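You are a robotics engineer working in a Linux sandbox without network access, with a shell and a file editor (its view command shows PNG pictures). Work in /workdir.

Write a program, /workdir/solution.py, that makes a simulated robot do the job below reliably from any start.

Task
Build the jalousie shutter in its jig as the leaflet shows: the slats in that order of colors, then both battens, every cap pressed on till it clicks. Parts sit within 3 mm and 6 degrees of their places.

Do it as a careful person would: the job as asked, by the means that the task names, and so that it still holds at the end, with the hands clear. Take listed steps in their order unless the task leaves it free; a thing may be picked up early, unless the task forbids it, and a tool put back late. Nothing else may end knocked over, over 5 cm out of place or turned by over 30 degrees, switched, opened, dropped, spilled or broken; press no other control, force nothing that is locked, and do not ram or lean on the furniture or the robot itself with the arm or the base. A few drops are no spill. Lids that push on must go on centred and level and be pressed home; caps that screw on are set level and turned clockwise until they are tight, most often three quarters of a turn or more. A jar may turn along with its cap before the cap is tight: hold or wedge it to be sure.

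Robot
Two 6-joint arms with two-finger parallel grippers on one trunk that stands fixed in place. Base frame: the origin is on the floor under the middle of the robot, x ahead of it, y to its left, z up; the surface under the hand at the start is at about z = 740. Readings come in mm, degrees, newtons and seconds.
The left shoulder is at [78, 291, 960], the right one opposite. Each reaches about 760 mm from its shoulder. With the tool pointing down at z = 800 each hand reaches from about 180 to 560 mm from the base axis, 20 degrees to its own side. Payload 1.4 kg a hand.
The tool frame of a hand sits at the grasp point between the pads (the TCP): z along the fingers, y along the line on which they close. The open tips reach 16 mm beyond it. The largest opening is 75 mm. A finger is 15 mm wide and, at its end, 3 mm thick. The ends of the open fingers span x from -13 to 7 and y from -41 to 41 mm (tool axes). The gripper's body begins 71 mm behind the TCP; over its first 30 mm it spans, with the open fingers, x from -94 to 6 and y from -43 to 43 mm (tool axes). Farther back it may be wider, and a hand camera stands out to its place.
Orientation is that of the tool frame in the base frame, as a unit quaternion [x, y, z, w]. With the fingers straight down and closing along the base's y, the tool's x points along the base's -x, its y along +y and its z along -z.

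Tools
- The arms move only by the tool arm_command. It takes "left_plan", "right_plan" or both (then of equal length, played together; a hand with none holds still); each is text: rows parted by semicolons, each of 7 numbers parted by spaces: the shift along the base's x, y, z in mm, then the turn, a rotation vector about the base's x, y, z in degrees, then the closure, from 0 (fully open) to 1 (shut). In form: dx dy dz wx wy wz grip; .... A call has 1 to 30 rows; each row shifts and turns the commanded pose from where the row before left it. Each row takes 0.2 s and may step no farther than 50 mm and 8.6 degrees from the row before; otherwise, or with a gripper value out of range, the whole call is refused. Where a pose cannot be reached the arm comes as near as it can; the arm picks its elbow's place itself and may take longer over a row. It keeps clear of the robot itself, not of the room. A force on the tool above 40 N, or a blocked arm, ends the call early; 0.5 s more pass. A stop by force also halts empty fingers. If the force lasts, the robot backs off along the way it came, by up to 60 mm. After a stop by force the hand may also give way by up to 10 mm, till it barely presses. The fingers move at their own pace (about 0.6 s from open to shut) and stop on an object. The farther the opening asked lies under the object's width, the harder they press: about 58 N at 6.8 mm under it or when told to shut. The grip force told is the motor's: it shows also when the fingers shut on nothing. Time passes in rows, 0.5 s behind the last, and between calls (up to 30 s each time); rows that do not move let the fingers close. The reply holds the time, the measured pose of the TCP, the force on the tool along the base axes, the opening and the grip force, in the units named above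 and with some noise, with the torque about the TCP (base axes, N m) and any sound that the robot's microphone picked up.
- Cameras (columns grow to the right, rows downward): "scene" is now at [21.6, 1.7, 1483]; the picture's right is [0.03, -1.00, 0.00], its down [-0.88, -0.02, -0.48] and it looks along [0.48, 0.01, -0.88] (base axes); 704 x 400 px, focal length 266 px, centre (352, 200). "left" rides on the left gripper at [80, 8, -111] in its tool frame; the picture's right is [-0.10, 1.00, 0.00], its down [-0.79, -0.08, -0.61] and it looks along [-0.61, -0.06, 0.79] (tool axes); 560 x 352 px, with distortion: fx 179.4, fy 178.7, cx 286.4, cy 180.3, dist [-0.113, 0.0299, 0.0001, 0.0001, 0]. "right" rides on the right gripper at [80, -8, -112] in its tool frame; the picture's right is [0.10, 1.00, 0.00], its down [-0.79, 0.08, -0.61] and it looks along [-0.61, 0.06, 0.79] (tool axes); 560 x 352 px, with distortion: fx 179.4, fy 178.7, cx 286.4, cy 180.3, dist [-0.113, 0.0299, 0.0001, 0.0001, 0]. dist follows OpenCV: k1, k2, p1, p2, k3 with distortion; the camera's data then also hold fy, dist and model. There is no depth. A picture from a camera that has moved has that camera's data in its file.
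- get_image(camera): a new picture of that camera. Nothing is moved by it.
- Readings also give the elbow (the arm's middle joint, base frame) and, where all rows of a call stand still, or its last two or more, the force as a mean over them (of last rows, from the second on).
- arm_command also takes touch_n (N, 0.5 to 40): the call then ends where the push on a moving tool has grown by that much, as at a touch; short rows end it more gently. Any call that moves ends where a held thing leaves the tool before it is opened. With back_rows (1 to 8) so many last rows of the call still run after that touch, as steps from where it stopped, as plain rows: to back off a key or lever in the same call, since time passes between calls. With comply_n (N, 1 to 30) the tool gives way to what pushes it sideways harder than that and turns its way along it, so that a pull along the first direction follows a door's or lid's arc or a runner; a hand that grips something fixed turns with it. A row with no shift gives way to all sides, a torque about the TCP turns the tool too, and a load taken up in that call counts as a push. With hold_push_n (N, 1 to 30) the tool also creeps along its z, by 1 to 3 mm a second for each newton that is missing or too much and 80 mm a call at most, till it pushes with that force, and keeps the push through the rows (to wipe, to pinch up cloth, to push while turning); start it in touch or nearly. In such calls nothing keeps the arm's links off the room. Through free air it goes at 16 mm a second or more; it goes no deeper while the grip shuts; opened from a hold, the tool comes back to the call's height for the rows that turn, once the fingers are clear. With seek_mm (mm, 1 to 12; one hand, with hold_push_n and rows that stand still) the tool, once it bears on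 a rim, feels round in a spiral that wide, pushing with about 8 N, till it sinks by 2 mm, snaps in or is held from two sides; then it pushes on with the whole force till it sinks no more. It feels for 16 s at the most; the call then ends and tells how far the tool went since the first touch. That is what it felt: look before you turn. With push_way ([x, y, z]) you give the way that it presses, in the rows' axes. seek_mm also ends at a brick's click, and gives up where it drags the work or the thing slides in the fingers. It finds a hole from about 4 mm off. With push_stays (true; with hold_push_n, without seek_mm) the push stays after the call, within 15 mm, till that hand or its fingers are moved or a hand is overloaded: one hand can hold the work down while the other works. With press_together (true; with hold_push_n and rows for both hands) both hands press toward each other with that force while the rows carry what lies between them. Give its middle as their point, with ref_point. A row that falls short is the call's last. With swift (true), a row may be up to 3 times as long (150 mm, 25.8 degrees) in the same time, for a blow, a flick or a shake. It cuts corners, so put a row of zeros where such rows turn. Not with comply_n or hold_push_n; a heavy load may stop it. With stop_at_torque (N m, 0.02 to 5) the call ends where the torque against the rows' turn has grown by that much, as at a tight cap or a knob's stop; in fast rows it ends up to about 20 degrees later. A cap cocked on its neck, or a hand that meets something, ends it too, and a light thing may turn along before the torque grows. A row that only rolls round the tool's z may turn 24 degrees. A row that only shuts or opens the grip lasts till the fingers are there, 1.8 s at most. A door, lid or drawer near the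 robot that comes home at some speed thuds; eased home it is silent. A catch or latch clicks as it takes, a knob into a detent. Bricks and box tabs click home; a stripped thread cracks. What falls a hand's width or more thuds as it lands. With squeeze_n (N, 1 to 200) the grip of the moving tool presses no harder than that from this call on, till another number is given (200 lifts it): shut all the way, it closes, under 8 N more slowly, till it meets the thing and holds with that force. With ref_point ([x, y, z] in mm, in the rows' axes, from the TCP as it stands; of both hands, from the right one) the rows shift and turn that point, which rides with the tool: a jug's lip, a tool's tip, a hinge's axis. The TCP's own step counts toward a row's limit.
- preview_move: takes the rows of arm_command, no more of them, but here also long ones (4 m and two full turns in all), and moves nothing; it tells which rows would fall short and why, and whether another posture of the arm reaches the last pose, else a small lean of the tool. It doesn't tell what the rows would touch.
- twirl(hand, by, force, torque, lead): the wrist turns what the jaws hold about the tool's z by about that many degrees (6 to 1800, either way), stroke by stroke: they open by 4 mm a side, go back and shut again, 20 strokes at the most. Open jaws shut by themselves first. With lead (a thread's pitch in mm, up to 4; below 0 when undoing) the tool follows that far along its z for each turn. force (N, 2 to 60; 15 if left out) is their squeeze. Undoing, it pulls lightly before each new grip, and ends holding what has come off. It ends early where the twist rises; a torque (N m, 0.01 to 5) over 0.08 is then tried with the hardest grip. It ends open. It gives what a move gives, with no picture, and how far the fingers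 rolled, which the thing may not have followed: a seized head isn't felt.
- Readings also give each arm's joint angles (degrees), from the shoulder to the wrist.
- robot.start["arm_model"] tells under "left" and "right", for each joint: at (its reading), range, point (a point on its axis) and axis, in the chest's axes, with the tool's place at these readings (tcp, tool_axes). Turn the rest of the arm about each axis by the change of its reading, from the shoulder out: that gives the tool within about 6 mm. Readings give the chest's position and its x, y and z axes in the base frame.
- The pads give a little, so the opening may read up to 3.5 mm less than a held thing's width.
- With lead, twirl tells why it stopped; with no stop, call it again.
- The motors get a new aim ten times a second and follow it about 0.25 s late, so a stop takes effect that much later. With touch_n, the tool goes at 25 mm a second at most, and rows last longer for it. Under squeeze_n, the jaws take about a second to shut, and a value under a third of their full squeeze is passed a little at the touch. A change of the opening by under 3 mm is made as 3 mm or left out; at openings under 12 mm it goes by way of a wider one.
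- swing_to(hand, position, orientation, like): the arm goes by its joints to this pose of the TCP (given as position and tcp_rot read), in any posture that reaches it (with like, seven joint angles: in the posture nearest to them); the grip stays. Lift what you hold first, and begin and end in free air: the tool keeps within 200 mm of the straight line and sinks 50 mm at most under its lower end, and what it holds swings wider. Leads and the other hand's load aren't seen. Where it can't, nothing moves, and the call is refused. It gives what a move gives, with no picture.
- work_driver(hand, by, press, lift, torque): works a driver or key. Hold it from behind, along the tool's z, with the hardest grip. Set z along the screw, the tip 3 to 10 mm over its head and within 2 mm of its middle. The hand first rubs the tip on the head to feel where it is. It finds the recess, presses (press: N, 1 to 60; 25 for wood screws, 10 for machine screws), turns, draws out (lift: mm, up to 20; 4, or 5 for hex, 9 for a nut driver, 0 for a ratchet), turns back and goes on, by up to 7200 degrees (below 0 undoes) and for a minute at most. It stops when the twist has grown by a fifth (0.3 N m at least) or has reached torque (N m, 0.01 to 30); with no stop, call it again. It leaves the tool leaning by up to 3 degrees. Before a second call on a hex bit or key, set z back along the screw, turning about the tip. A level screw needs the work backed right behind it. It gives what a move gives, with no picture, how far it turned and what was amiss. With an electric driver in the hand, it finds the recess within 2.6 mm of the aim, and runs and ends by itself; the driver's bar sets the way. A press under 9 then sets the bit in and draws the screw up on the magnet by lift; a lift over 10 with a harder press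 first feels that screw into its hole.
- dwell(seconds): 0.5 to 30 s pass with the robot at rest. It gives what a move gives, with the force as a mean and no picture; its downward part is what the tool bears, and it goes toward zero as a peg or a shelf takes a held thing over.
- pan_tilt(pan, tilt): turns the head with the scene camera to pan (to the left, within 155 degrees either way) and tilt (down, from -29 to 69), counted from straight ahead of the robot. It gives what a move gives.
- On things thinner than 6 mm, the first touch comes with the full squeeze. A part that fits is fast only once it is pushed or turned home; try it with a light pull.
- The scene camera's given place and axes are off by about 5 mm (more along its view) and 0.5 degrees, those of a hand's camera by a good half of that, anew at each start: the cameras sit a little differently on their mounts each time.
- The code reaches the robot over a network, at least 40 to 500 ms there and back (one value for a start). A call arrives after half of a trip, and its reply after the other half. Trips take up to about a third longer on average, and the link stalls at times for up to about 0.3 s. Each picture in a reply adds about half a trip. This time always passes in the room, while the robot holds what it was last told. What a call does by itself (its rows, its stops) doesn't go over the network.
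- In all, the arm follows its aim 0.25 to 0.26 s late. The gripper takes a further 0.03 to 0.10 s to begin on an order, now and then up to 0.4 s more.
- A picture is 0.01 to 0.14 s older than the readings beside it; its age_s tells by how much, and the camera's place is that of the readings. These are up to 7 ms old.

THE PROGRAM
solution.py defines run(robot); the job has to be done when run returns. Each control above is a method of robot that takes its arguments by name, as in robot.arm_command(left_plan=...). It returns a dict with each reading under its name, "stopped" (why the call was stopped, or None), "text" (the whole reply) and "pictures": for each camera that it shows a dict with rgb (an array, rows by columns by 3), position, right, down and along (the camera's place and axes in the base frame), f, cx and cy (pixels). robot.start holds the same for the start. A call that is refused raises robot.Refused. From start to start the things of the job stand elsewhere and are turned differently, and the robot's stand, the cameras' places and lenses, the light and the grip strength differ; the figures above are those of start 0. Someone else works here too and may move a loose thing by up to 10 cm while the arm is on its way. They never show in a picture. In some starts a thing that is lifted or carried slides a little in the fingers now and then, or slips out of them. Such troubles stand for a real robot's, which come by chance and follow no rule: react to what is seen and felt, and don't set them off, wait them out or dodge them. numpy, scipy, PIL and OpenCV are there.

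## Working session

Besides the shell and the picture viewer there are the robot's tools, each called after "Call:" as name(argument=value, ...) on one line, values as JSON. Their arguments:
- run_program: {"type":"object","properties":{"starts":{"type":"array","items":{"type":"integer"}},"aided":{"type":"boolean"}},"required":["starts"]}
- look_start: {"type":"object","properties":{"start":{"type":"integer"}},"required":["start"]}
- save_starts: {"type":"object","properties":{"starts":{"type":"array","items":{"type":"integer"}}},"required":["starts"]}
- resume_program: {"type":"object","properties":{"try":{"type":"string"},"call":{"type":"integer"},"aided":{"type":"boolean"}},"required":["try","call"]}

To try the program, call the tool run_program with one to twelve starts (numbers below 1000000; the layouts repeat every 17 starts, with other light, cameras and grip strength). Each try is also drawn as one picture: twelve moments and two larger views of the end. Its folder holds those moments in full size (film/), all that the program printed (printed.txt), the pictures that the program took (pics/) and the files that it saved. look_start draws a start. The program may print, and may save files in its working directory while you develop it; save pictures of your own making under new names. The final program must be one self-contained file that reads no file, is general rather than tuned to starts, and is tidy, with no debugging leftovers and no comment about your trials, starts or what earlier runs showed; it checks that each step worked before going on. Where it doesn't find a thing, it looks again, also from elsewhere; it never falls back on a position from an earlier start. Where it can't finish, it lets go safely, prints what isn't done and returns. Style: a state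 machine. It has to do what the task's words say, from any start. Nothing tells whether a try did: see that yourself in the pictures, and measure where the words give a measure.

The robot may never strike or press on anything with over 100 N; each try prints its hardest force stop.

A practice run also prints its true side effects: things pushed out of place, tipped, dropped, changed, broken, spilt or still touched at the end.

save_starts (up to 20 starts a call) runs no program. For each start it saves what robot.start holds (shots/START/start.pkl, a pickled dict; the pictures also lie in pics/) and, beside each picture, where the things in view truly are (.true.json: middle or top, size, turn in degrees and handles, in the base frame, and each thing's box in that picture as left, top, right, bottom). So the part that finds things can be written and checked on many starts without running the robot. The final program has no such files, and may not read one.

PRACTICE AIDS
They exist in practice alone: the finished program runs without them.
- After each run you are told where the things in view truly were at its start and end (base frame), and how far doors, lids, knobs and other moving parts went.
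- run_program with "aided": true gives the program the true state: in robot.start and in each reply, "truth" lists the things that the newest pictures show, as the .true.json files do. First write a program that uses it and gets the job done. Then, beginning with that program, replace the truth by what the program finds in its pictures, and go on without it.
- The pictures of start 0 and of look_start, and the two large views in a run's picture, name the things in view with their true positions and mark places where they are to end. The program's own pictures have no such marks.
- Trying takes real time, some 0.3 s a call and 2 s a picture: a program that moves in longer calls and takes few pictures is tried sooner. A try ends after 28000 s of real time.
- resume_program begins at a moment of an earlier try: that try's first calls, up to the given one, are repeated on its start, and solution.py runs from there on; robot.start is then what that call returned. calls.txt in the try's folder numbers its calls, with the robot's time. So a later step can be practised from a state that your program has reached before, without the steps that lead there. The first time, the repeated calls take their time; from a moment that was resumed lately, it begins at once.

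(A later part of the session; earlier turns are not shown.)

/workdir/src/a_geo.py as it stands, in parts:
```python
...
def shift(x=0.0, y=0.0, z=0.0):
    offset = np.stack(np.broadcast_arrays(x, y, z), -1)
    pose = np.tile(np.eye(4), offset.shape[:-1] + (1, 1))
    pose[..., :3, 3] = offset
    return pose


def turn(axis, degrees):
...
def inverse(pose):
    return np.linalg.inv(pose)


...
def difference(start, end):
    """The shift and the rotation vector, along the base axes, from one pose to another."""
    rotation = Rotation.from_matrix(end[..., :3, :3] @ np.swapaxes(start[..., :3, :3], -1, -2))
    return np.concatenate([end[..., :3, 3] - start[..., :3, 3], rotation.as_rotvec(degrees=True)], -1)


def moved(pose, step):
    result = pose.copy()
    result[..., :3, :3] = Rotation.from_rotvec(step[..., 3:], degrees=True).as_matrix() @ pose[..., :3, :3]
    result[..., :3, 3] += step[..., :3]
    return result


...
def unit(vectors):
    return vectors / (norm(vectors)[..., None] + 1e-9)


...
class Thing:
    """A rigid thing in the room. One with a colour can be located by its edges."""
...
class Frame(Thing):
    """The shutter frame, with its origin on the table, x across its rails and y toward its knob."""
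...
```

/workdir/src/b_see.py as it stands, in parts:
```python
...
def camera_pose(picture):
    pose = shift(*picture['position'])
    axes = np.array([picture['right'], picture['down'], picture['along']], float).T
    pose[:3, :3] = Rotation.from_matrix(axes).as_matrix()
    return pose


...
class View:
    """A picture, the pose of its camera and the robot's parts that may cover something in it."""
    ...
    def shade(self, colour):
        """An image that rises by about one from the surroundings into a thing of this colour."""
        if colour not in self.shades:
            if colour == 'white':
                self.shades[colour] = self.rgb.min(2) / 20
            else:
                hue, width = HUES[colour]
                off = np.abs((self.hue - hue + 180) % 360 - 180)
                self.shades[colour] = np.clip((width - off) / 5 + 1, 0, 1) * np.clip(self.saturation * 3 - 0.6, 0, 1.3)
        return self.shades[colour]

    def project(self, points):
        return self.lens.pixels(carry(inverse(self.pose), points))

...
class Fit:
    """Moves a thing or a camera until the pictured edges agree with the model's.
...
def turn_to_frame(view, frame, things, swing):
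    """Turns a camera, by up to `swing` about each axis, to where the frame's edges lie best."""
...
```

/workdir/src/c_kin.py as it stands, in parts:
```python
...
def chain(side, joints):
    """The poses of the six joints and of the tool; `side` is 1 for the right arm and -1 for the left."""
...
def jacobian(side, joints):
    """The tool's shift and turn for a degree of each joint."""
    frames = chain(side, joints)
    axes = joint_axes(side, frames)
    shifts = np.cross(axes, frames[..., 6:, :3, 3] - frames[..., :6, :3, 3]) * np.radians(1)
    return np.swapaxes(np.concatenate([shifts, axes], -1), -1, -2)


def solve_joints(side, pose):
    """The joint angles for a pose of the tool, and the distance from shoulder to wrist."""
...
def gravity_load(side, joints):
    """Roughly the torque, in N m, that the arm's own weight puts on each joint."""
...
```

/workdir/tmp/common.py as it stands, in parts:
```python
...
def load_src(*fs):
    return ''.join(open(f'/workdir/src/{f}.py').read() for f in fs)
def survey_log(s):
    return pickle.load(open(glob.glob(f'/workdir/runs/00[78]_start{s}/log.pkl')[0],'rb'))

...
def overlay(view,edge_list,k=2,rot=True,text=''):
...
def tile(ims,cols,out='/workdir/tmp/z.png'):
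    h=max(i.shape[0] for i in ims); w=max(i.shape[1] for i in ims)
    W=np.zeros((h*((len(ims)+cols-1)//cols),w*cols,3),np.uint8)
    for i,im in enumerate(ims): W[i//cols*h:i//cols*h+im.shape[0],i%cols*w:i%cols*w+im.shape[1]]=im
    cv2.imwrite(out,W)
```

View /workdir/tmp/z.png

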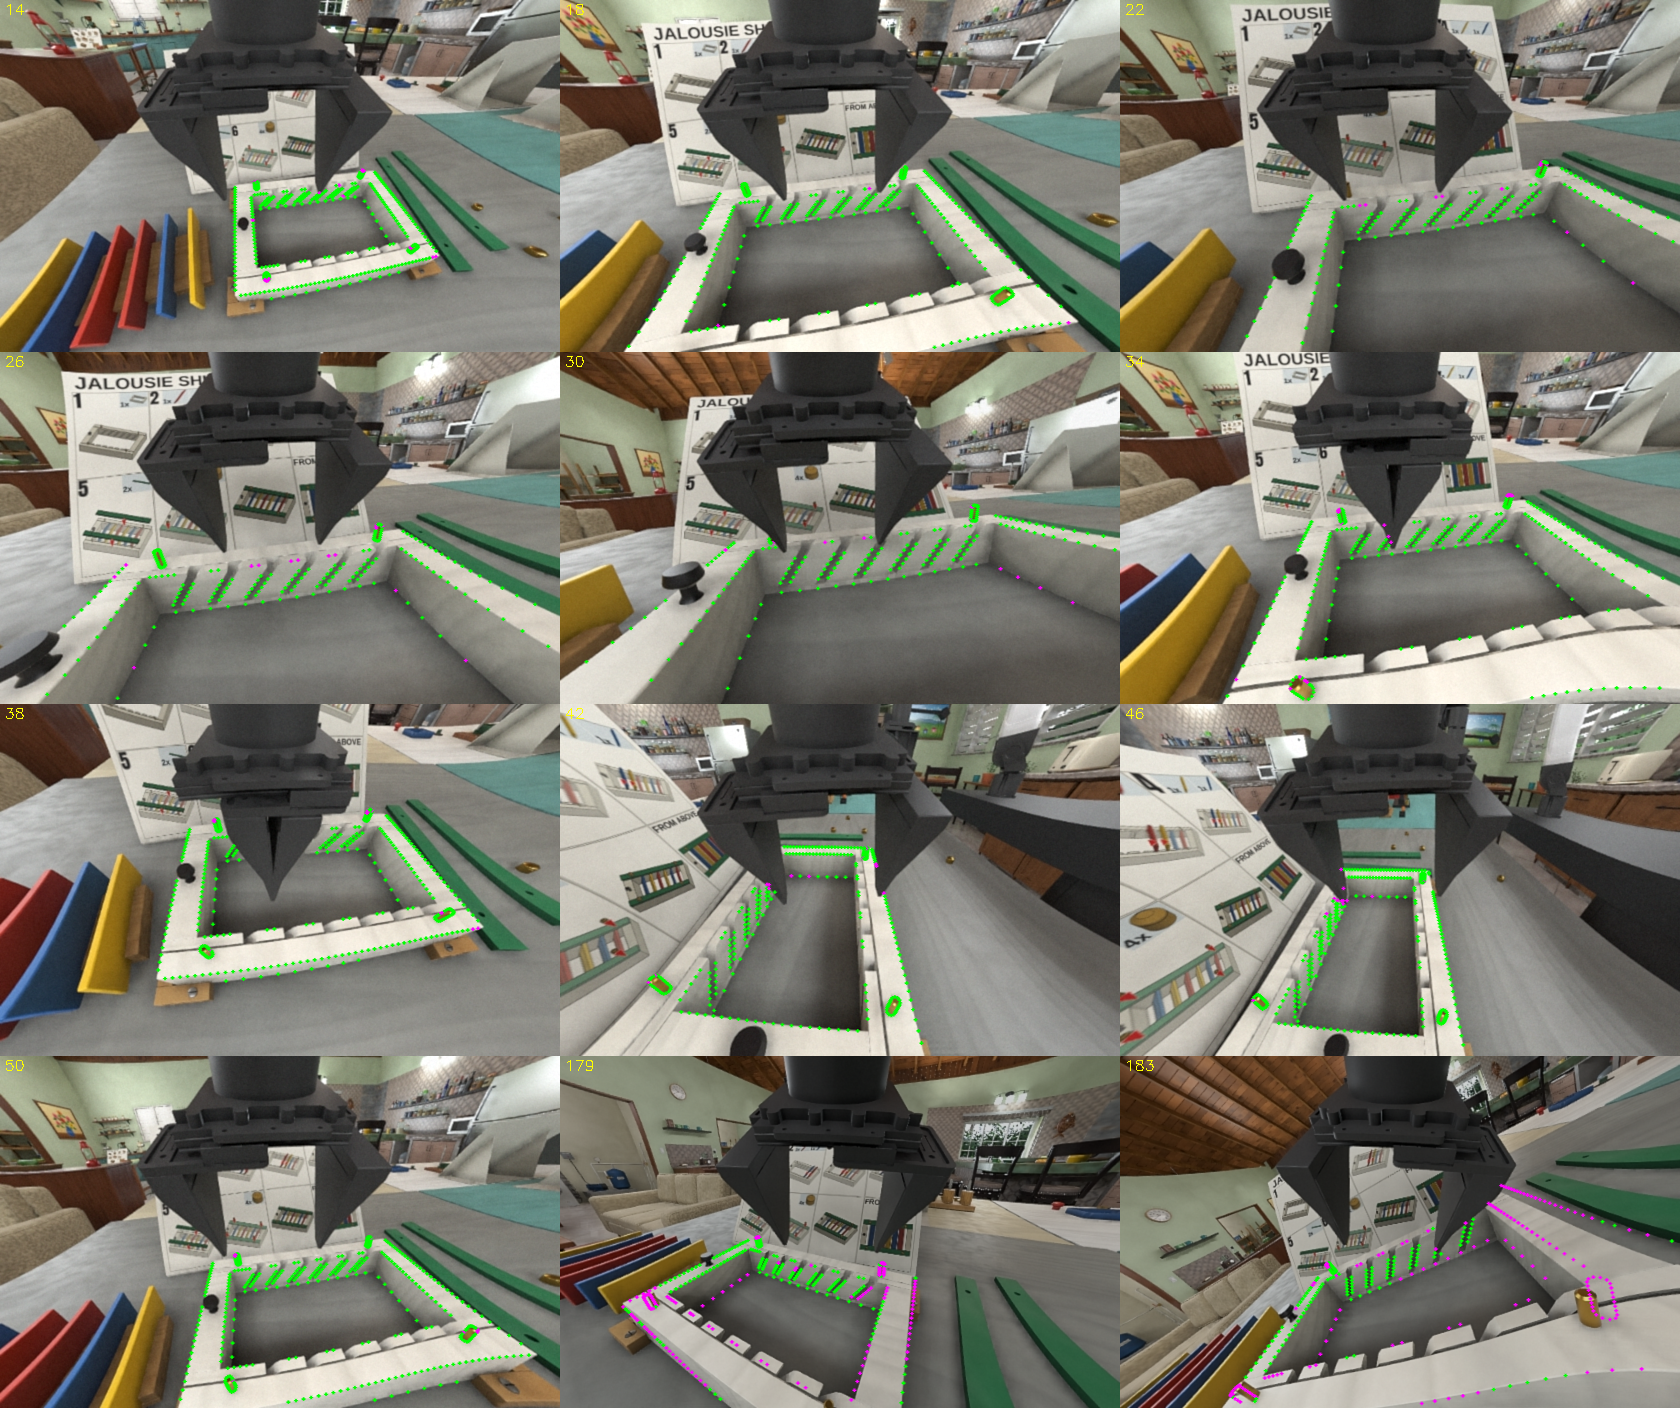

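```bash
cd /workdir && sed -n '/^def run/,$p' runs/005_start0/solution.py; cat > tmp/t5.py <<'EOF'
from common import *
exec(load_src('a_geo','b_see','c_kin'))
L=pickle.load(open(f'/workdir/runs/005_start0/log.pkl','rb'))
frame=Frame(shift(545,80,740))
def parts(st):
    out=[]
    for h,side in(('left',-1),('right',1)):
        q=np.array(st[h+'_joint angles'])[[0,1,3,4,5,6]]; F=chain(side,q)
        for s in(1,-1): out.append(Thing(FINGERS[s],F[6]@shift(y=s*st[h+'_grip_width']/2)))
    return out
D=[]; corr={'left':np.zeros(6),'right':np.array([-8,-5,0,2.8,-.5,-1])}; Q={'left':[],'right':[]}
for i,l in enumerate(L):
    for h in Q: Q[h].append(np.array(l['state'][h+'_joint angles'])[[0,1,3,4,5,6]])
    if l['name']=='get_image' and l['tag'] in('view','hyst','h0','holder','batten'):
        h=l['kw']['camera']; p=l['r']['pictures'][h]
        v=View(p,moved(camera_pose(p),corr[h]),parts(l['state']))
        turn_to_frame(v,frame,[frame],2.4)
        f=Fit(v,[(v,frame)],[frame],[10,10,10,2,2,2],5)
        st=l['state']; T=shift(*st[h+'_position']); T[:3,:3]=Rotation.from_quat(st[h+'_tcp_rot']).as_matrix()
        if f.share>.85 and f.count>60:
            D.append(dict(i=i,h=h,tag=l['tag'],Q=np.array(Q[h]),pose=v.pose,info=f.information,nom=camera_pose(p),T=T,doubt=f.doubt)); corr[h]=difference(camera_pose(p),v.pose)
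        else: print('bad',i,l['tag'],f.count,f.share)
pickle.dump(D,open('/workdir/tmp/D2.pkl','wb'))
for d in D[::6]:
    side=1 if d['h']=='right' else -1
    print(d['i'],difference(chain(side,d['Q'][-1])[6],d['T']),(inverse(d['T'])@d['nom'])[:3,3],(inverse(chain(side,d['Q'][-1])[6])@d['nom'])[:3,3])
EOF
cd tmp && python3 t5.py
```

```text
def run(robot):
    d=Dev(robot)
    d.go('right',[300,-450,950],tool())
    d.go('left',[300,450,950],tool())
    for pt in [(0,55),(15,50),(-15,50),(0,69),(0,40)]:
        d.call('pan_tilt',pan=pt[0],tilt=pt[1]); d.pic('scene')
    d.call('pan_tilt',pan=0,tilt=50)
    C=np.array([545,80,0.])
    def views(h,V):
        for p,yaw,lean,side,g in V:
            if d.go(h,C+p,tool(yaw,lean,side),g): d.pic(h,'view')
    views('left',[([-60,100,950],0,10,0,0),([-20,60,900],-10,15,0,0),([0,0,860],0,20,0,0),([30,0,840],0,25,0,0),([50,60,830],0,25,0,0),([60,110,830],0,20,0,0),
       ([60,0,830],0,30,0,0),([60,-60,830],-10,35,0,0),([50,50,810],0,40,0,0),([50,0,810],0,40,0,0),([0,50,830],0,20,0,1),([-40,100,830],0,0,0,1),([-50,50,830],0,0,0,1),
       ([-40,100,850],-40,0,0,1),([-40,40,850],-80,20,0,0),([-20,0,860],-80,35,0,0),([-40,60,900],-80,20,0,0),([0,90,860],20,25,30,0),([-20,60,830],0,40,30,0),([-30,60,900],0,25,0,0)])
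    d.go('left',[500,120,850],tool(0,25),1); d.pic('left','h0')
    q0=ik('left',*d.cmd['left'])[0]; q=q0.copy()
    u=np.array([1,-1,1,-1,1,1.])
    for st in [.25]*10+[-.25]*20+[.25]*12+[-3,3,-3,3,-.5,-.5,-.5,-.5,.5,.5,.5,.5]:
        q=q+u*st*np.array([1,1,1,1.5,1.5,1.5]); d.joint('left',q,tag='hyst'); d.pic('left','hyst')
    d.go('left',[400,300,950],tool(),0)
    for p,yaw,lean,g in [([470,395,900],11,10,0),([470,395,840],11,20,0),([480,375,820],11,20,.6),([480,375,820],11,35,.6),([460,395,830],11,0,.6),([460,395,850],-60,0,.6)]:
        if d.go('left',p,tool(yaw,lean),g): d.pic('left','holder')
    d.go('left',[300,450,950],tool())
    d.go('right',[400,-200,950],tool())
    views('right',[([-60,-100,950],20,20,0,0),([0,-80,880],20,30,0,0),([0,-80,830],0,25,30,0),([0,-30,830],0,30,30,0),([-30,20,830],0,35,30,0),([40,-100,830],30,35,0,0),([-60,-60,850],70,20,0,0),([-40,-20,860],80,35,0,0),([-80,-110,830],0,0,0,1)])
    for p,yaw,lean,g in [([520,-200,900],0,20,0),([560,-150,800],0,20,0),([560,-235,790],0,20,0),([500,-150,780],-6,10,0),([600,-235,785],0,35,0),([440,-284,790],0,0,0),([440,-284,775],0,20,0),([440,-284,780],0,35,0),([440,-284,900],0,0,0)]:
        if d.go('right',p,tool(yaw,lean),g): d.pic('right','batten')
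    for g in [0,.25,.5,.6,.7,.8,.9,1]:
        d.line('right',*d.cmd['right'],g=g); d.pic('right','grip'); print(g,d.r['right_grip_width'],d.r['right_grip_force'])
    d.save()
bad 173 holder 16 0.12403100775193798
bad 201 batten 31 1.0
bad 207 batten 53 0.9464285714285714
14 [ 0.23  0.27  0.29 -0.05  0.02  0.05] [  80.4     6.45 -111.59] [  80.1     6.73 -111.86]
26 [-0.03 -0.2  -0.06 -0.02  0.05 -0.08] [  80.86    7.77 -110.74] [  80.81    7.77 -110.77]
38 [ 0.37 -0.03  0.47 -0.03 -0.15 -0.02] [  80.42    6.75 -111.89] [  80.33    6.81 -112.14]
50 [-0.06  0.1   0.    0.07  0.02 -0.03] [  81.45    8.08 -114.66] [  81.46    8.17 -114.71]
62 [ 0.1   0.1   0.41 -0.09 -0.04  0.  ] [  79.55    7.73 -111.28] [  79.37    7.92 -111.53]
74 [ 0.08 -0.03  0.36 -0.02 -0.12 -0.04] [  79.08    8.22 -111.37] [  79.07    8.31 -111.47]
86 [ 0.35  0.05  0.54 -0.07 -0.02 -0.07] [  79.39    8.16 -111.66] [  78.87    8.42 -111.93]
98 [-0.13  0.42  0.08 -0.06  0.01 -0.01] [  79.12    8.43 -111.55] [  79.19    8.94 -111.68]
110 [-0.05  0.05  0.28 -0.08 -0.05 -0.09] [  79.24    7.7  -111.49] [  79.27    8.04 -111.69]
122 [-0.16  0.57  0.09  0.14  0.02  0.05] [  79.49    7.95 -111.4 ] [  79.58    8.25 -111.6 ]
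134 [-0.24  0.51 -0.41  0.01  0.14 -0.08] [  79.56    6.9  -111.69] [  79.68    7.56 -111.61]
146 [ 0.2   0.03 -0.02 -0.03  0.08  0.01] [  79.71    8.05 -111.45] [  79.39    8.09 -111.46]
158 [ 0.19  0.05 -0.01  0.06 -0.09 -0.01] [  79.46    7.79 -111.28] [  79.46    7.78 -111.07]
171 [-0.19  0.42 -0.46  0.03  0.06  0.08] [  81.19    8.02 -113.23] [  81.22    8.27 -112.85]
187 [-0.16 -0.35 -0.2  -0.04  0.05 -0.09] [  81.91  -10.72 -113.22] [  82.16  -10.73 -113.34]
199 [ 0.    0.23  0.08  0.02 -0.1   0.09] [  80.91   -6.37 -112.07] [  81.1    -6.34 -112.01]
```

```bash
cd /workdir && cat > tmp/t6.py <<'EOF'
from common import *
exec(load_src('a_geo','b_see','c_kin'))
M={'left':[],'right':[]}
for f in sorted(glob.glob('/workdir/shots/*/start.pkl')):
    st=pickle.load(open(f,'rb'))
    for h in M:
        T=shift(*st[h+'_position']); T[:3,:3]=Rotation.from_quat(st[h+'_tcp_rot']).as_matrix()
        p=st['pictures'][h]; m=inverse(T)@camera_pose(p)
        M[h].append(np.r_[m[:3,3],Rotation.from_matrix(m[:3,:3]).as_euler('xyz',degrees=True),p['f'],p['cx'],p['cy'],p['dist'][0]])
for h in M: print(np.array(M[h])[:8]); print(np.mean(M[h],0),np.std(M[h],0))
EOF
cd tmp && python3 t6.py
```

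```text
[[  80.1     8.26 -111.58  -37.78    0.06   95.63  179.4   286.4   180.3    -0.11]
 [  80.42    7.7  -111.85  -37.6    -0.09   95.69  179.4   286.4   180.3    -0.11]
 [  80.14    7.46 -111.52  -37.77   -0.     95.67  179.4   286.4   180.3    -0.11]
 [  80.38    7.84 -111.87  -37.73   -0.18   95.69  179.4   286.4   180.3    -0.11]
 [  79.79    8.2  -111.87  -37.71   -0.04   95.57  179.4   286.4   180.3    -0.11]
 [  80.25    8.28 -111.81  -37.73    0.01   95.68  179.4   286.4   180.3    -0.11]
 [  80.02    8.45 -111.77  -37.76    0.03   95.57  179.4   286.4   180.3    -0.11]
 [  80.08    7.1  -111.69  -37.74   -0.02   95.49  179.4   286.4   180.3    -0.11]]
[  80.06    7.89 -111.72  -37.75   -0.01   95.61  179.4   286.4   180.3    -0.11] [0.3  0.36 0.24 0.07 0.07 0.06 0.   0.   0.   0.  ]
[[  80.24   -7.41 -111.42  -37.72    0.02   84.47  179.4   286.4   180.3    -0.11]
 [  80.04   -8.17 -111.46  -37.62    0.04   84.47  179.4   286.4   180.3    -0.11]
 [  79.54   -8.04 -111.28  -37.74    0.04   84.42  179.4   286.4   180.3    -0.11]
 [  79.87   -8.16 -111.4   -37.75   -0.07   84.45  179.4   286.4   180.3    -0.11]
 [  80.12   -7.87 -111.29  -37.69    0.02   84.29  179.4   286.4   180.3    -0.11]
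 [  80.14   -7.68 -111.41  -37.77    0.08   84.47  179.4   286.4   180.3    -0.11]
 [  80.3    -7.87 -111.28  -37.77    0.17   84.45  179.4   286.4   180.3    -0.11]
 [  79.8    -7.86 -111.08  -37.82    0.01   84.33  179.4   286.4   180.3    -0.11]]
[  80.05   -7.89 -111.37  -37.74    0.02   84.43  179.4   286.4   180.3    -0.11] [0.2  0.24 0.14 0.07 0.07 0.06 0.   0.   0.   0.  ]
```

```bash
cd /workdir && cat > tmp/t7.py <<'EOF'
from common import *
exec(load_src('a_geo','b_see','c_kin'))
from scipy.optimize import least_squares
D=pickle.load(open('/workdir/tmp/D2.pkl','rb'))
def MOUNT(side): return shift(80,-7.9*side,-111.5)@turn(Z,90-5.6*side)@turn(X,-37.75)
for h,side in(('left',-1),('right',1)):
    d=[x for x in D if x['h']==h]
    q=np.array([solve_joints(side,x['nom']@inverse(MOUNT(side)))[0] for x in d])
    B=[]
    for x,qq in zip(d,q):
        b=np.zeros(6); Q=np.vstack([x['Q'][:-2],qq])
        for a,c in zip(Q,Q[1:]): b=np.clip(b+(c-a)/.25,-1,1)
        B.append(b)
    B=np.array(B); G=gravity_load(side,q); P=np.array([x['pose'] for x in d])
    W=np.array([np.linalg.cholesky(np.linalg.inv(np.linalg.inv(x['info']/2+np.eye(6)*1e-3)+np.diag(np.square([.3,.3,.3,.1,.1,.1])))).T for x in d])
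    hy=np.array([x['tag']=='hyst' for x in d])
    def model(t,q,B,G):
        qq=q+t[6:12]+t[12:18]*G-t[18:24]*B
        return moved(shift(545,80,740),t[:6])@shift(-545,-80,-740)@chain(side,qq)[:,6]@moved(np.eye(4),t[24:30])@MOUNT(side)
    sig=np.r_[5,5,2,.3,.3,.5, [1.5]*6, 0.01,.05,.05,.5,.5,.5, [.3]*6, 3,3,3,1,1,1]
    w=np.where(hy,.35,1)
    def fit(m):
        return least_squares(lambda t:np.r_[(np.einsum('nij,nj->ni',W[m],difference(model(t,q[m],B[m],G[m]),P[m]))*w[m,None]).ravel(),t/sig],np.zeros(30),loss='soft_l1').x
    t=fit(np.ones(len(d),bool)); print(h,len(d)); print(t.reshape(5,6)); 
    def tcp_err(t,m): return difference(model(t,q[m],B[m],G[m])@inverse(MOUNT(side)),P[m]@inverse(MOUNT(side)))
    e=tcp_err(t,hy|~hy); print('rms view',e[~hy].std(0)); 
    if hy.any(): print('rms hyst',e[hy].std(0))
    E=[]
    for i in np.where(~hy)[0]:
        m=np.ones(len(d),bool); m[i]=False; E.append(tcp_err(fit(m),~m)[0]); print(d[i]['i'],d[i]['tag'],E[-1],G[i],B[i])
EOF
cd tmp && python3 t7.py
```

```text
left 79
[[ 5.45 -0.95  4.82  0.19 -0.76 -0.03]
 [-0.33  0.29  0.02  0.63 -0.79 -1.35]
 [-0.    0.03  0.02  0.42  0.01  0.02]
 [ 0.06  0.08  0.02  0.05  0.07  0.04]
 [-1.91 -0.06 -0.7   0.43 -0.17  0.5 ]]
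rms view [0.4  1.04 0.36 0.11 0.13 0.13]
rms hyst [0.35 0.79 0.38 0.03 0.07 0.09]
14 view [-0.1  -0.51  0.2  -0.08  0.04 -0.23] [ 0.   10.81  5.22  0.22 -0.   -0.  ] [ 1.  1. -1.  1.  1.  1.]
16 view [ 0.6   1.34  0.18  0.21 -0.06  0.19] [ 0.   11.88  5.37  0.33 -0.01 -0.  ] [ 1.  1. -1. -1.  1. -1.]
18 view [-0.5  -0.83  0.01 -0.04 -0.06 -0.26] [ 0.   12.74  5.48  0.44 -0.04 -0.  ] [ 1.  1. -1. -1.  1.  1.]
20 view [-0.33 -1.21  0.45 -0.   -0.05 -0.  ] [ 0.   13.15  5.61  0.57 -0.05 -0.  ] [-1.  1. -1. -1.  1.  1.]
22 view [ 0.32  1.94 -0.01  0.05  0.04  0.31] [ 0.   13.06  5.6   0.58 -0.05  0.  ] [-1. -1.  1. -1. -1. -1.]
24 view [ 0.19  2.54  0.17  0.   -0.03  0.19] [ 0.   13.46  5.55  0.51 -0.02  0.  ] [-1.  1. -1.  1. -1. -1.]
26 view [ 0.18 -0.49  0.12 -0.01 -0.04 -0.07] [ 0.   13.57  5.72  0.68 -0.07  0.  ] [ 1. -1.  1. -1.  1.  1.]
28 view [-0.58 -1.67 -0.37  0.06 -0.04 -0.15] [ 0.   13.78  5.87  0.82 -0.07  0.  ] [ 1.    1.   -1.   -1.    0.67 -1.  ]
30 view [ 0.08  1.09 -0.17 -0.01 -0.02  0.12] [ 0.   11.95  5.47  0.93 -0.08 -0.  ] [-1. -1.  1. -1.  1. -1.]
32 view [-0.43 -1.43  0.04 -0.09 -0.11 -0.14] [ 0.   12.49  5.64  0.95 -0.09 -0.  ] [ 1.  1. -1.  1.  1.  1.]
34 view [ 0.83  0.69 -0.07  0.01 -0.04  0.17] [ 0.   12.19  5.4   0.47 -0.04  0.  ] [-1.   -1.   -1.    1.   -1.    0.61]
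36 view [ 0.63  1.16  0.15  0.06 -0.01  0.12] [ 0.   12.48  4.99 -0.04  0.01  0.  ] [-1.  1. -1.  1. -1. -1.]
38 view [-0.11 -1.69  0.44  0.09 -0.04 -0.18] [ 0.   12.63  4.99 -0.05  0.02 -0.  ] [ 1.  1. -1.  1. -1.  1.]
40 view [-0.56 -1.04 -0.94 -0.34 -0.57 -0.08] [ 0.   12.43  4.98 -0.06 -0.03  0.  ] [-1.   -1.    1.    1.   -0.38 -1.  ]
42 view [-0.22  1.97 -0.52 -0.01 -0.2   0.14] [ 0.   11.45  5.19  0.24  0.09 -0.  ] [ 1. -1.  1. -1. -1. -1.]
44 view [ 0.3  -0.62 -0.52  0.22  0.03  0.03] [ 0.   11.66  5.4   0.46  0.2  -0.  ] [-1. -1.  1. -1. -1.  1.]
46 view [-1.06 -0.17 -0.99 -0.09 -0.27 -0.03] [ 0.   11.24  5.28  0.24  0.1  -0.  ] [-1. -1. -1.  1.  1. -1.]
48 view [ 0.68  1.43  0.56 -0.09 -0.01  0.08] [ 0.   11.    5.07  0.64 -0.3   0.04] [ 1. -1.  1. -1.  1.  1.]
50 view [-0.01 -0.69  0.49  0.13 -0.13 -0.05] [ 0.   10.68  5.59  0.6  -0.06  0.  ] [-1. -1. -1.  1. -1.  1.]
52 h0 [-0.28 -0.16  0.19 -0.02  0.16  0.01] [ 0.   10.52  5.36  0.58 -0.06 -0.  ] [ 1.  1.  1. -1. -1.  1.]
163 holder [-0.43  0.94 -0.05 -0.26  0.05  0.04] [ 0.   10.12  5.2   0.2  -0.    0.  ] [-1.  1. -1. -1. -1. -1.]
165 holder [-0.49  0.22  0.12 -0.11  0.02  0.05] [0.   9.36 5.01 0.46 0.   0.  ] [-1. -1.  1. -1. -1. -1.]
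167 holder [-0.23 -0.02 -0.72 -0.19  0.05  0.02] [ 0.    9.57  4.91  0.48 -0.   -0.  ] [ 1.  1.  1. -1.  1.  1.]
169 holder [ 0.5  -0.94  0.25  0.03 -0.13  0.04] [ 0.    8.35  4.77  0.86 -0.   -0.  ] [ 0.92 -1.    1.   -1.    1.    1.  ]
171 holder [ 0.73 -1.18 -0.17 -0.01 -0.01 -0.17] [ 0.   11.03  4.8  -0.05 -0.    0.  ] [-1.  1. -1.  1.  1. -1.]
right 15
[[-6.99 -5.27  2.92 -0.45 -0.62 -0.03]
 [-0.79 -0.43 -0.1  -1.93 -2.67  0.96]
 [-0.    0.07 -0.    0.29  0.13  0.1 ]
 [-0.03  0.06 -0.02  0.06  0.13  0.04]
 [ 3.28 -1.29 -2.95 -0.03 -0.38  0.52]]
rms view [0.68 0.76 0.52 0.1  0.1  0.09]
177 view [-0.89 -0.96 -1.07  0.16 -0.09 -0.15] [ 0.   11.96  5.36  0.48 -0.02 -0.  ] [ 1.  1. -1. -1.  1.  1.]
179 view [-1.19  0.89 -0.27  0.09  0.05  0.05] [ 0.   12.78  5.77  0.73 -0.04 -0.  ] [-1.  1.  1. -1.  1. -1.]
181 view [ 0.88 -1.07 -0.51 -0.1  -0.13 -0.19] [ 0.   12.22  5.58  0.89  0.13 -0.03] [-1. -1.  1. -1. -1.  1.]
183 view [-1.14  0.77  0.33 -0.15 -0.05  0.08] [ 0.   12.55  5.73  1.01  0.09 -0.04] [ 1.  1. -1. -1.  1.  1.]
185 view [ 0.06 -0.28  0.44 -0.14 -0.   -0.01] [ 0.   12.44  5.7   1.1   0.03 -0.04] [ 1. -1.  1. -1.  1.  1.]
187 view [ 1.36 -1.2   0.68 -0.02  0.02 -0.17] [ 0.   13.12  5.86  0.9   0.   -0.  ] [-1.  1. -1.  1. -1. -1.]
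189 view [ 1.05 -1.54 -0.39 -0.26  0.1  -0.23] [ 0.   12.79  5.48  0.44  0.06  0.  ] [ 1.  1. -1.  1. -1. -1.]
191 view [-1.69  1.5  -0.46  0.1  -0.27  0.12] [ 0.   13.    5.69  0.64  0.15 -0.  ] [-1.    0.79  1.   -1.   -1.   -1.  ]
193 batten [ 0.85 -0.65 -0.2   0.05  0.06 -0.12] [ 0.   10.71  5.5   0.49 -0.02 -0.  ] [-1.   -1.    1.    0.76  1.    1.  ]
195 batten [ 0.52 -0.99  0.11 -0.01 -0.11 -0.12] [ 0.   12.42  5.34  0.46 -0.03 -0.  ] [ 1.  1. -1. -1.  1.  1.]
197 batten [ 1.69  0.41 -0.87  0.11 -0.12 -0.13] [ 0.   11.93  5.16  0.47 -0.02  0.  ] [-1. -1.  1. -1. -1. -1.]
199 batten [-0.72  1.56  0.41  0.22  0.13  0.13] [ 0.   11.75  4.9   0.21 -0.   -0.  ] [ 1.    1.   -0.89  1.   -1.    1.  ]
203 batten [ 0.15  1.43 -0.76  0.02  0.03  0.12] [ 0.   10.32  4.35 -0.06 -0.    0.  ] [-1. -1.  1.  1. -1. -1.]
205 batten [0.47 0.57 0.56 0.16 0.08 0.19] [ 0.    8.54  4.14  0.46 -0.   -0.  ] [-0.31 -1.    1.   -1.   -0.87 -1.  ]
209 batten [ 1.25  2.1  -1.54  0.12 -0.03  0.12] [ 0.    9.92  4.94 -0.05 -0.    0.  ] [-1.  1. -1.  1. -1. -1.]
```

```bash
cd /workdir && cat >> tmp/t7.py <<'EOF'
    if hy.any():
        t[18:24]=0
        Pm=model(t,q,B,G)
        for i in np.where(hy)[0]:
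            dq=np.linalg.solve(jacobian(side,q[i]),difference(Pm[i]@inverse(MOUNT(side)),P[i]@inverse(MOUNT(side))))
            print('H',d[i]['i'],q[i]-q[hy][0],dq)
EOF
cd tmp && python3 t7.py | grep '^H'
```

```text
H 54 [0. 0. 0. 0. 0. 0.] [-0.12 -0.01 -0.18  0.2   0.04 -0.01]
H 56 [ 0.33 -0.12  0.32 -0.43  0.5   0.7 ] [-0.11  0.1  -0.23  0.17  0.03  0.02]
H 58 [ 0.45 -0.09  0.3  -0.73  0.73  0.77] [-0.1   0.07 -0.11  0.12  0.02  0.  ]
H 60 [ 0.86 -0.38  0.96 -1.51  1.46  1.47] [-0.08  0.11 -0.12  0.14  0.02  0.  ]
H 62 [ 1.07 -0.33  0.62 -1.48  1.69  1.59] [-0.13  0.04  0.01  0.06 -0.01  0.01]
H 64 [ 1.24 -0.82  1.42 -2.16  2.3   2.09] [-0.02  0.06 -0.08  0.13  0.06 -0.  ]
H 66 [ 1.4  -0.85  1.4  -2.18  2.31  2.38] [-0.11  0.08 -0.08  0.15  0.03 -0.  ]
H 68 [ 1.86 -1.12  1.58 -2.46  2.89  2.65] [-0.13  0.16 -0.17  0.17  0.01 -0.02]
H 70 [ 2.15 -1.38  1.88 -2.9   3.2   3.34] [-0.19  0.1  -0.04  0.04 -0.08 -0.08]
H 72 [ 2.39 -1.5   1.94 -3.21  3.65  3.36] [-0.15  0.15 -0.11  0.09 -0.06 -0.06]
H 74 [ 2.06 -1.45  1.95 -3.32  3.58  3.29] [ 0.2   0.07 -0.04  0.06  0.07  0.03]
H 76 [ 1.93 -1.4   1.98 -3.35  3.42  3.29] [0.22 0.01 0.01 0.04 0.13 0.02]
H 78 [ 1.81 -1.38  1.86 -3.32  3.39  3.17] [ 0.15  0.   -0.02  0.05  0.13  0.1 ]
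H 80 [ 1.66 -1.38  1.78 -3.31  3.24  3.03] [ 0.2  -0.   -0.03  0.03  0.13  0.06]
H 82 [ 1.37 -1.27  1.55 -3.12  2.86  2.89] [ 0.2  -0.08 -0.03  0.02  0.16  0.07]
H 84 [ 0.96 -1.04  1.5  -2.73  2.06  2.24] [ 0.19 -0.02 -0.14  0.08  0.13  0.06]
H 86 [ 0.71 -0.69  0.98 -2.08  1.8   2.  ] [ 0.16 -0.02 -0.11  0.05  0.11  0.04]
H 88 [ 0.44 -0.4   0.57 -1.64  1.38  1.38] [ 0.22 -0.08 -0.01  0.03  0.18  0.05]
H 90 [ 0.2  -0.23  0.55 -1.54  0.99  1.21] [ 0.23 -0.04 -0.1   0.1   0.2   0.1 ]
H 92 [-0.13 -0.03  0.49 -1.29  0.55  0.57] [ 0.21 -0.02 -0.18  0.19  0.18  0.08]
H 94 [-0.24  0.34  0.06 -0.75  0.28  0.55] [ 0.19 -0.02 -0.12  0.11  0.14  0.06]
H 96 [-0.57  0.41 -0.03 -0.56 -0.29 -0.17] [ 0.2  -0.07 -0.06  0.1   0.14  0.07]
H 98 [-0.84  0.77 -0.45 -0.02 -0.56 -0.44] [ 0.2  -0.06 -0.1   0.11  0.18  0.08]
H 100 [-1.12  0.96 -0.66  0.22 -0.92 -0.65] [ 0.21 -0.06 -0.05  0.09  0.18  0.11]
H 102 [-1.25  1.53 -1.41  1.28 -1.07 -1.27] [ 0.19 -0.02 -0.14  0.15  0.13  0.07]
H 104 [-1.48  1.57 -1.45  1.38 -1.33 -1.48] [ 0.23 -0.05 -0.11  0.11  0.13  0.11]
H 106 [-1.78  1.92 -1.78  1.86 -1.93 -2.11] [ 0.17 -0.03 -0.11  0.08  0.13  0.07]
H 108 [-1.92  2.22 -2.    2.1  -2.25 -2.33] [ 0.22 -0.04 -0.11  0.14  0.18  0.12]
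H 110 [-2.18  2.48 -2.21  2.34 -2.53 -2.51] [ 0.21 -0.1   0.02  0.04  0.19  0.08]
H 112 [-2.51  2.54 -2.26  2.59 -2.97 -3.12] [ 0.2  -0.05 -0.09  0.08  0.19  0.08]
H 114 [-2.31  2.52 -1.88  2.87 -2.94 -3.03] [-0.09  0.05 -0.12  0.13  0.03 -0.03]
H 116 [-2.24  2.51 -1.96  2.93 -2.93 -3.05] [-0.15  0.04 -0.01  0.04  0.03 -0.01]
H 118 [-2.03  2.44 -1.85  2.81 -2.7  -2.81] [-0.13  0.07 -0.01  0.06 -0.04 -0.02]
H 120 [-1.6   2.08 -1.49  2.24 -2.3  -2.49] [-0.13  0.14 -0.06  0.07  0.01  0.  ]
H 122 [-1.3   2.06 -1.41  2.15 -1.9  -1.83] [-0.12  0.11 -0.07  0.1  -0.02 -0.01]
H 124 [-1.01  1.93 -1.36  1.68 -1.51 -1.71] [-0.16  0.09 -0.04  0.1  -0.01 -0.01]
H 126 [-0.87  1.39 -0.85  1.25 -0.95 -1.2 ] [-0.11  0.14 -0.12  0.12 -0.01  0.  ]
H 128 [-0.78  1.09 -0.59  1.01 -0.94 -0.94] [-0.13  0.1  -0.09  0.14  0.03 -0.  ]
H 130 [-0.5   1.12 -0.62  0.82 -0.54 -0.69] [-0.18  0.04  0.01  0.06 -0.06 -0.05]
H 132 [-0.25  0.52  0.12 -0.   -0.19 -0.05] [-0.12  0.08 -0.03  0.06 -0.02 -0.01]
H 134 [ 0.1   0.5  -0.08 -0.02  0.16  0.2 ] [-0.14  0.1  -0.07  0.11 -0.01  0.  ]
H 136 [ 0.43  0.27  0.19 -0.44  0.89  0.82] [-0.12  0.09 -0.02  0.05 -0.01 -0.01]
H 138 [-2.61  2.45 -1.99  2.57 -3.19 -2.77] [ 0.2  -0.1  -0.04  0.05  0.21  0.12]
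H 140 [ 0.4   0.08  0.53 -0.61  0.49  0.58] [ 0.    0.14 -0.19  0.21 -0.   -0.  ]
H 142 [-2.57  2.26 -1.7   2.18 -2.89 -2.86] [ 0.03 -0.06 -0.08  0.07  0.22  0.13]
H 144 [ 0.28 -0.06  0.74 -0.84  0.29  0.6 ] [ 0.07  0.09 -0.07  0.14 -0.01 -0.02]
H 146 [-0.09  0.01  0.61 -0.96  0.28  0.61] [ 0.22  0.01 -0.06  0.09  0.1   0.09]
H 148 [-0.46  0.57 -0.29 -0.17 -0.07 -0.11] [ 0.12 -0.05 -0.1   0.11  0.13  0.07]
H 150 [-1.01  1.09 -0.87  0.56 -0.67 -0.57] [ 0.22 -0.04 -0.08  0.1   0.19  0.12]
H 152 [-1.56  1.73 -1.47  1.36 -1.61 -1.49] [ 0.2  -0.04 -0.1   0.08  0.15  0.08]
H 154 [-1.19  1.59 -0.94  1.38 -1.54 -1.45] [-0.12  0.08 -0.08  0.11  0.06  0.03]
H 156 [-0.77  1.24 -0.76  1.03 -1.05 -1.15] [-0.12  0.1  -0.07  0.11  0.01  0.  ]
H 158 [-0.24  0.77 -0.18  0.04 -0.12 -0.34] [-0.16  0.1  -0.11  0.15 -0.03 -0.03]
H 160 [ 0.29  0.46 -0.06 -0.16  0.6   0.44] [-0.14  0.12 -0.14  0.17  0.01 -0.01]
```

```bash
cd /workdir && cat > tmp/t8.py <<'EOF'
from common import *
exec(load_src('a_geo','b_see','c_kin'))
def MOUNT(side): return shift(80,-7.9*side,-111.5)@turn(Z,90-5.6*side)@turn(X,-37.75)
L=pickle.load(open(f'/workdir/runs/005_start0/log.pkl','rb'))
ims=[]
for h,side in(('left',-1),('right',1)):
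    P=[l['r']['pictures'][h] for l in L if l['name']=='get_image' and l['kw']['camera']==h and l['state'][h+'_grip_width']>74.5 and l['tag']=='view']
    print(len(P))
    mx=np.max([p['rgb'] for p in P],0); p=dict(P[0],rgb=mx); v=View(p,MOUNT(side),[])
    k=5; im=cv2.resize(np.clip(mx[...,::-1]*1.5,0,255).astype(np.uint8),None,fx=k,fy=k,interpolation=cv2.INTER_CUBIC)
    for s in(1,-1):
        for so in FINGERS[s]:
            for a,b in so.edges:
                U=(v.project(np.linspace(a,b,10)+[0,s*37.5,0])+.5)*k-.5
                cv2.polylines(im,[U.astype(np.int32)],False,(0,255,0),1)
    ims.append(im[140*k:290*k,140*k:430*k][::-1,::-1])
tile(ims,1)
EOF
cd tmp && python3 t8.py
```

```text
15
8
```

View /workdir/tmp/z.png

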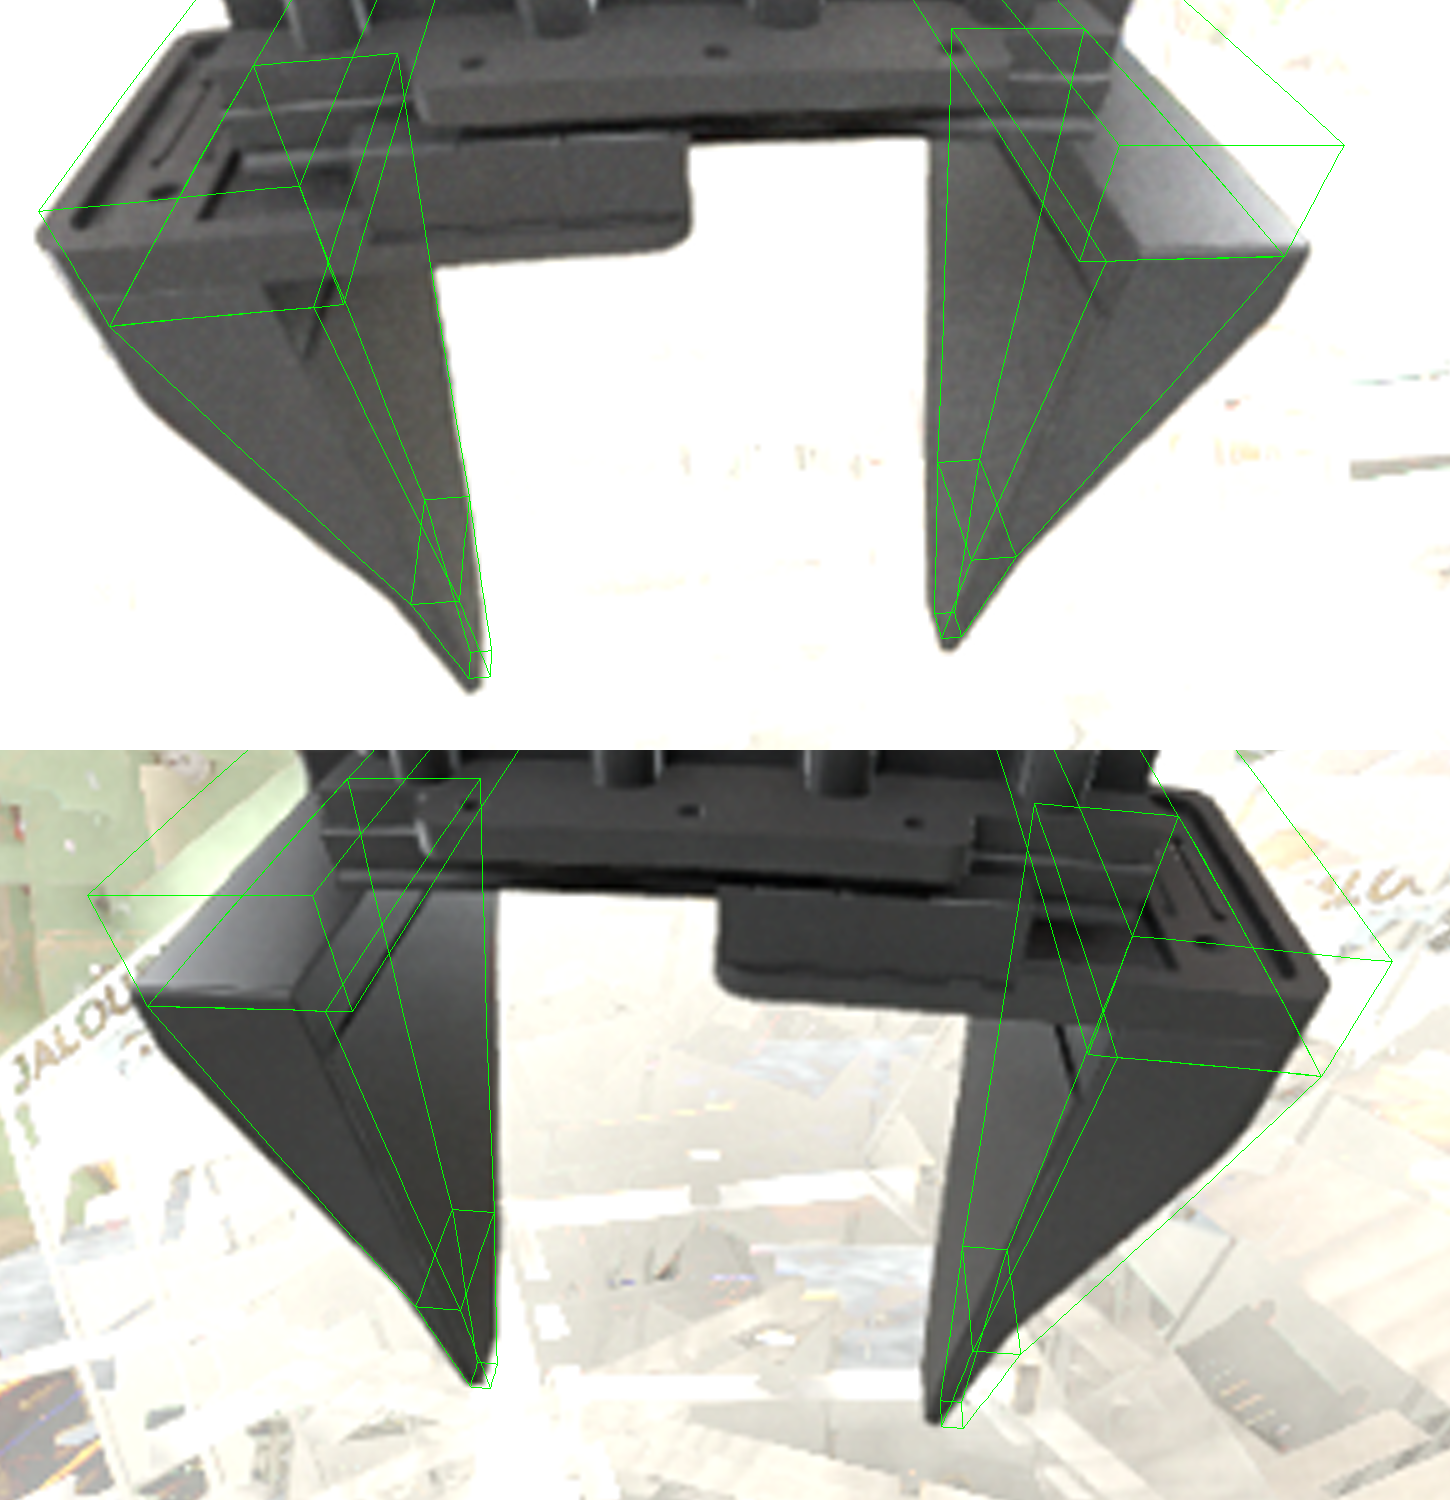

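```bash
cd /workdir && python3 - <<'EOF'
import re
s=open('src/b_see.py').read()
s=s.replace("""            if colour == 'white':
                self.shades[colour] = self.rgb.min(2) / 20
""","""            if colour in ('white', 'black'):
                self.shades[colour] = self.rgb.min(2) / 20 if colour == 'white' else self.rgb.max(2) / -30
""")
open('src/b_see.py','w').write(s)
EOF
cat > tmp/t9.py <<'EOF'
from common import *
exec(load_src('a_geo','b_see','c_kin'))
from scipy.optimize import least_squares
def MOUNT(side): return shift(80,-7.9*side,-111.5)@turn(Z,90-5.6*side)@turn(X,-37.75)
# lines for the right hand, at full opening: a, b, inward
def lines(t):
    L=[]
    for s in(1,-1):
        L+=[((5,s*(40.5+t[0]),13),(5,s*(43.5+t[1]),-3),(0,-s,0)),((5,s*(46+t[2]),-10),(5,s*(56+t[3]),-38),(0,-s,0)),((-3,s*(37.5+t[4]),12),(-30,s*(39+t[5]),-25),(0,s,0))]
    L.append(((6,8,-71+t[6]),(6,24,-71+t[6]),(0,0,-1)))
    return np.array(L,float)
class Jaws(Thing):
    def __init__(s,side,t):
        super().__init__([],np.eye(4),'black'); L=lines(t)*(1,-side,1)
        s.marks=np.array([(p,unit(b-a),n) for a,b,n in L for p in a+(b-a)*np.linspace(0,1,10)[:,None]])
    def edges(s,eye): return s.marks
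P=[]
for f in sorted(glob.glob('/workdir/shots/*/start.pkl')):
    st=pickle.load(open(f,'rb')); P+=[(-1,st['pictures']['left']),(1,st['pictures']['right'])]
for s in range(17):
    for l in survey_log(s):
        if l['name']=='get_image' and l['kw']['camera']!='scene' and not glob.glob(f'/workdir/shots/{s}'): P.append((1 if l['kw']['camera']=='right' else -1,l['r']['pictures'][l['kw']['camera']]))
t=np.zeros(7)
for it in range(4):
    obs=[];ims=[];M=[]
    for side,p in P:
        v=View(p,MOUNT(side),[]); j=Jaws(side,t)
        f=Fit(v,[(v,j)],[],[4,4,4,.4,.4,.4],8); e=f.edges[0]
        if f.share>.7:
            obs.append((side,v,e.pixels+e.normals*e.offsets[:,None],e.normals,e.trust*(np.abs(e.offsets)<1.5))); M.append(difference(MOUNT(side),v.pose))
        if len(ims)<12: ims.append(overlay(v,f.edges,2)[120:420,280:840])
    M=np.array(M); print(len(obs),len(P),M.mean(0),M.std(0))
    def res(x):
        r=[];J={s:Jaws(s,x[:7]).marks[:,0] for s in(1,-1)}
        for k,(side,v,U,N,w) in enumerate(obs):
            d=x[7+6*k:13+6*k]; v.pose=moved(MOUNT(side),d)
            r+=[((v.project(J[side])-U)*N).sum(1)*w/.6,d/[2.5,2.5,2.5,.3,.3,.3]]
        return np.concatenate(r)
    S=np.zeros((76*len(obs),7+6*len(obs))); S[:,:7]=1
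    for k in range(len(obs)): S[76*k:76*k+76,7+6*k:13+6*k]=1
    r=least_squares(res,np.r_[t,M.ravel()],jac_sparsity=S,max_nfev=20); t=r.x[:7]; print(t,(r.fun.reshape(-1,76)[:,:70]*.6).std(), (r.fun.reshape(-1,76)[:,:70]*.6).mean(0).reshape(7,10)[:,[0,4,9]].ravel())
print(f.doubt); print(lines(t))
tile(ims,3)
EOF
cd tmp && python3 t9.py
```

```text
12 66 [ 3.47  0.13 -7.74  0.02 -0.75 -0.03] [2.97 1.7  1.86 0.17 0.13 0.09]
[-1.96 -1.65 -3.49 -2.91 -1.31 -2.75  4.19] 0.24167291170243665 [-0.13  0.06 -0.18  0.54 -0.28  0.21 -0.04  0.16 -0.41 -0.07  0.22  0.    0.65 -0.26  0.34  0.    0.27  0.09 -0.01  0.01 -0.03]
66 66 [-2.2   0.06 -1.83 -0.07 -0.16  0.03] [2.72 1.81 2.9  0.16 0.14 0.11]
[-2.07 -1.74 -3.71 -2.86 -1.24 -3.12  4.59] 0.3141440513374754 [-0.28  0.09 -0.17  0.65 -0.32  0.18 -0.57  0.32 -0.61 -0.31  0.19 -0.05  0.7  -0.16  0.24 -0.95  0.38 -0.04 -0.02 -0.03  0.01]
66 66 [-2.49  0.05 -1.32 -0.08 -0.13  0.04] [2.71 1.82 2.82 0.17 0.13 0.12]
[-2.12 -1.77 -3.79 -2.88 -1.25 -3.12  4.58] 0.3188809504339555 [-0.32  0.09 -0.18  0.66 -0.32  0.17 -0.55  0.32 -0.63 -0.36  0.19 -0.06  0.68 -0.15  0.25 -0.95  0.38 -0.02 -0.03 -0.05  0.02]
65 66 [-2.47  0.05 -1.37 -0.08 -0.14  0.04] [2.71 1.83 2.76 0.17 0.14 0.12]
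[-2.15 -1.82 -3.82 -2.92 -1.27 -3.15  4.6 ] 0.3176729462154493 [-0.32  0.09 -0.17  0.66 -0.32  0.18 -0.54  0.32 -0.63 -0.32  0.19 -0.05  0.69 -0.15  0.25 -0.98  0.39 -0.03 -0.03 -0.04  0.02]
[0.45 0.94 0.19 0.22 0.23 0.34]
[[[  5.    38.35  13.  ]
  [  5.    41.68  -3.  ]
  [  0.    -1.     0.  ]]

 [[  5.    42.18 -10.  ]
  [  5.    53.08 -38.  ]
  [  0.    -1.     0.  ]]

 [[ -3.    36.23  12.  ]
  [-30.    35.85 -25.  ]
  [  0.     1.     0.  ]]

 [[  5.   -38.35  13.  ]
  [  5.   -41.68  -3.  ]
  [  0.     1.     0.  ]]

 [[  5.   -42.18 -10.  ]
  [  5.   -53.08 -38.  ]
  [  0.     1.     0.  ]]

 [[ -3.   -36.23  12.  ]
  [-30.   -35.85 -25.  ]
  [  0.    -1.     0.  ]]

 [[  6.     8.   -66.4 ]
  [  6.    24.   -66.4 ]
  [  0.     0.    -1.  ]]]
```

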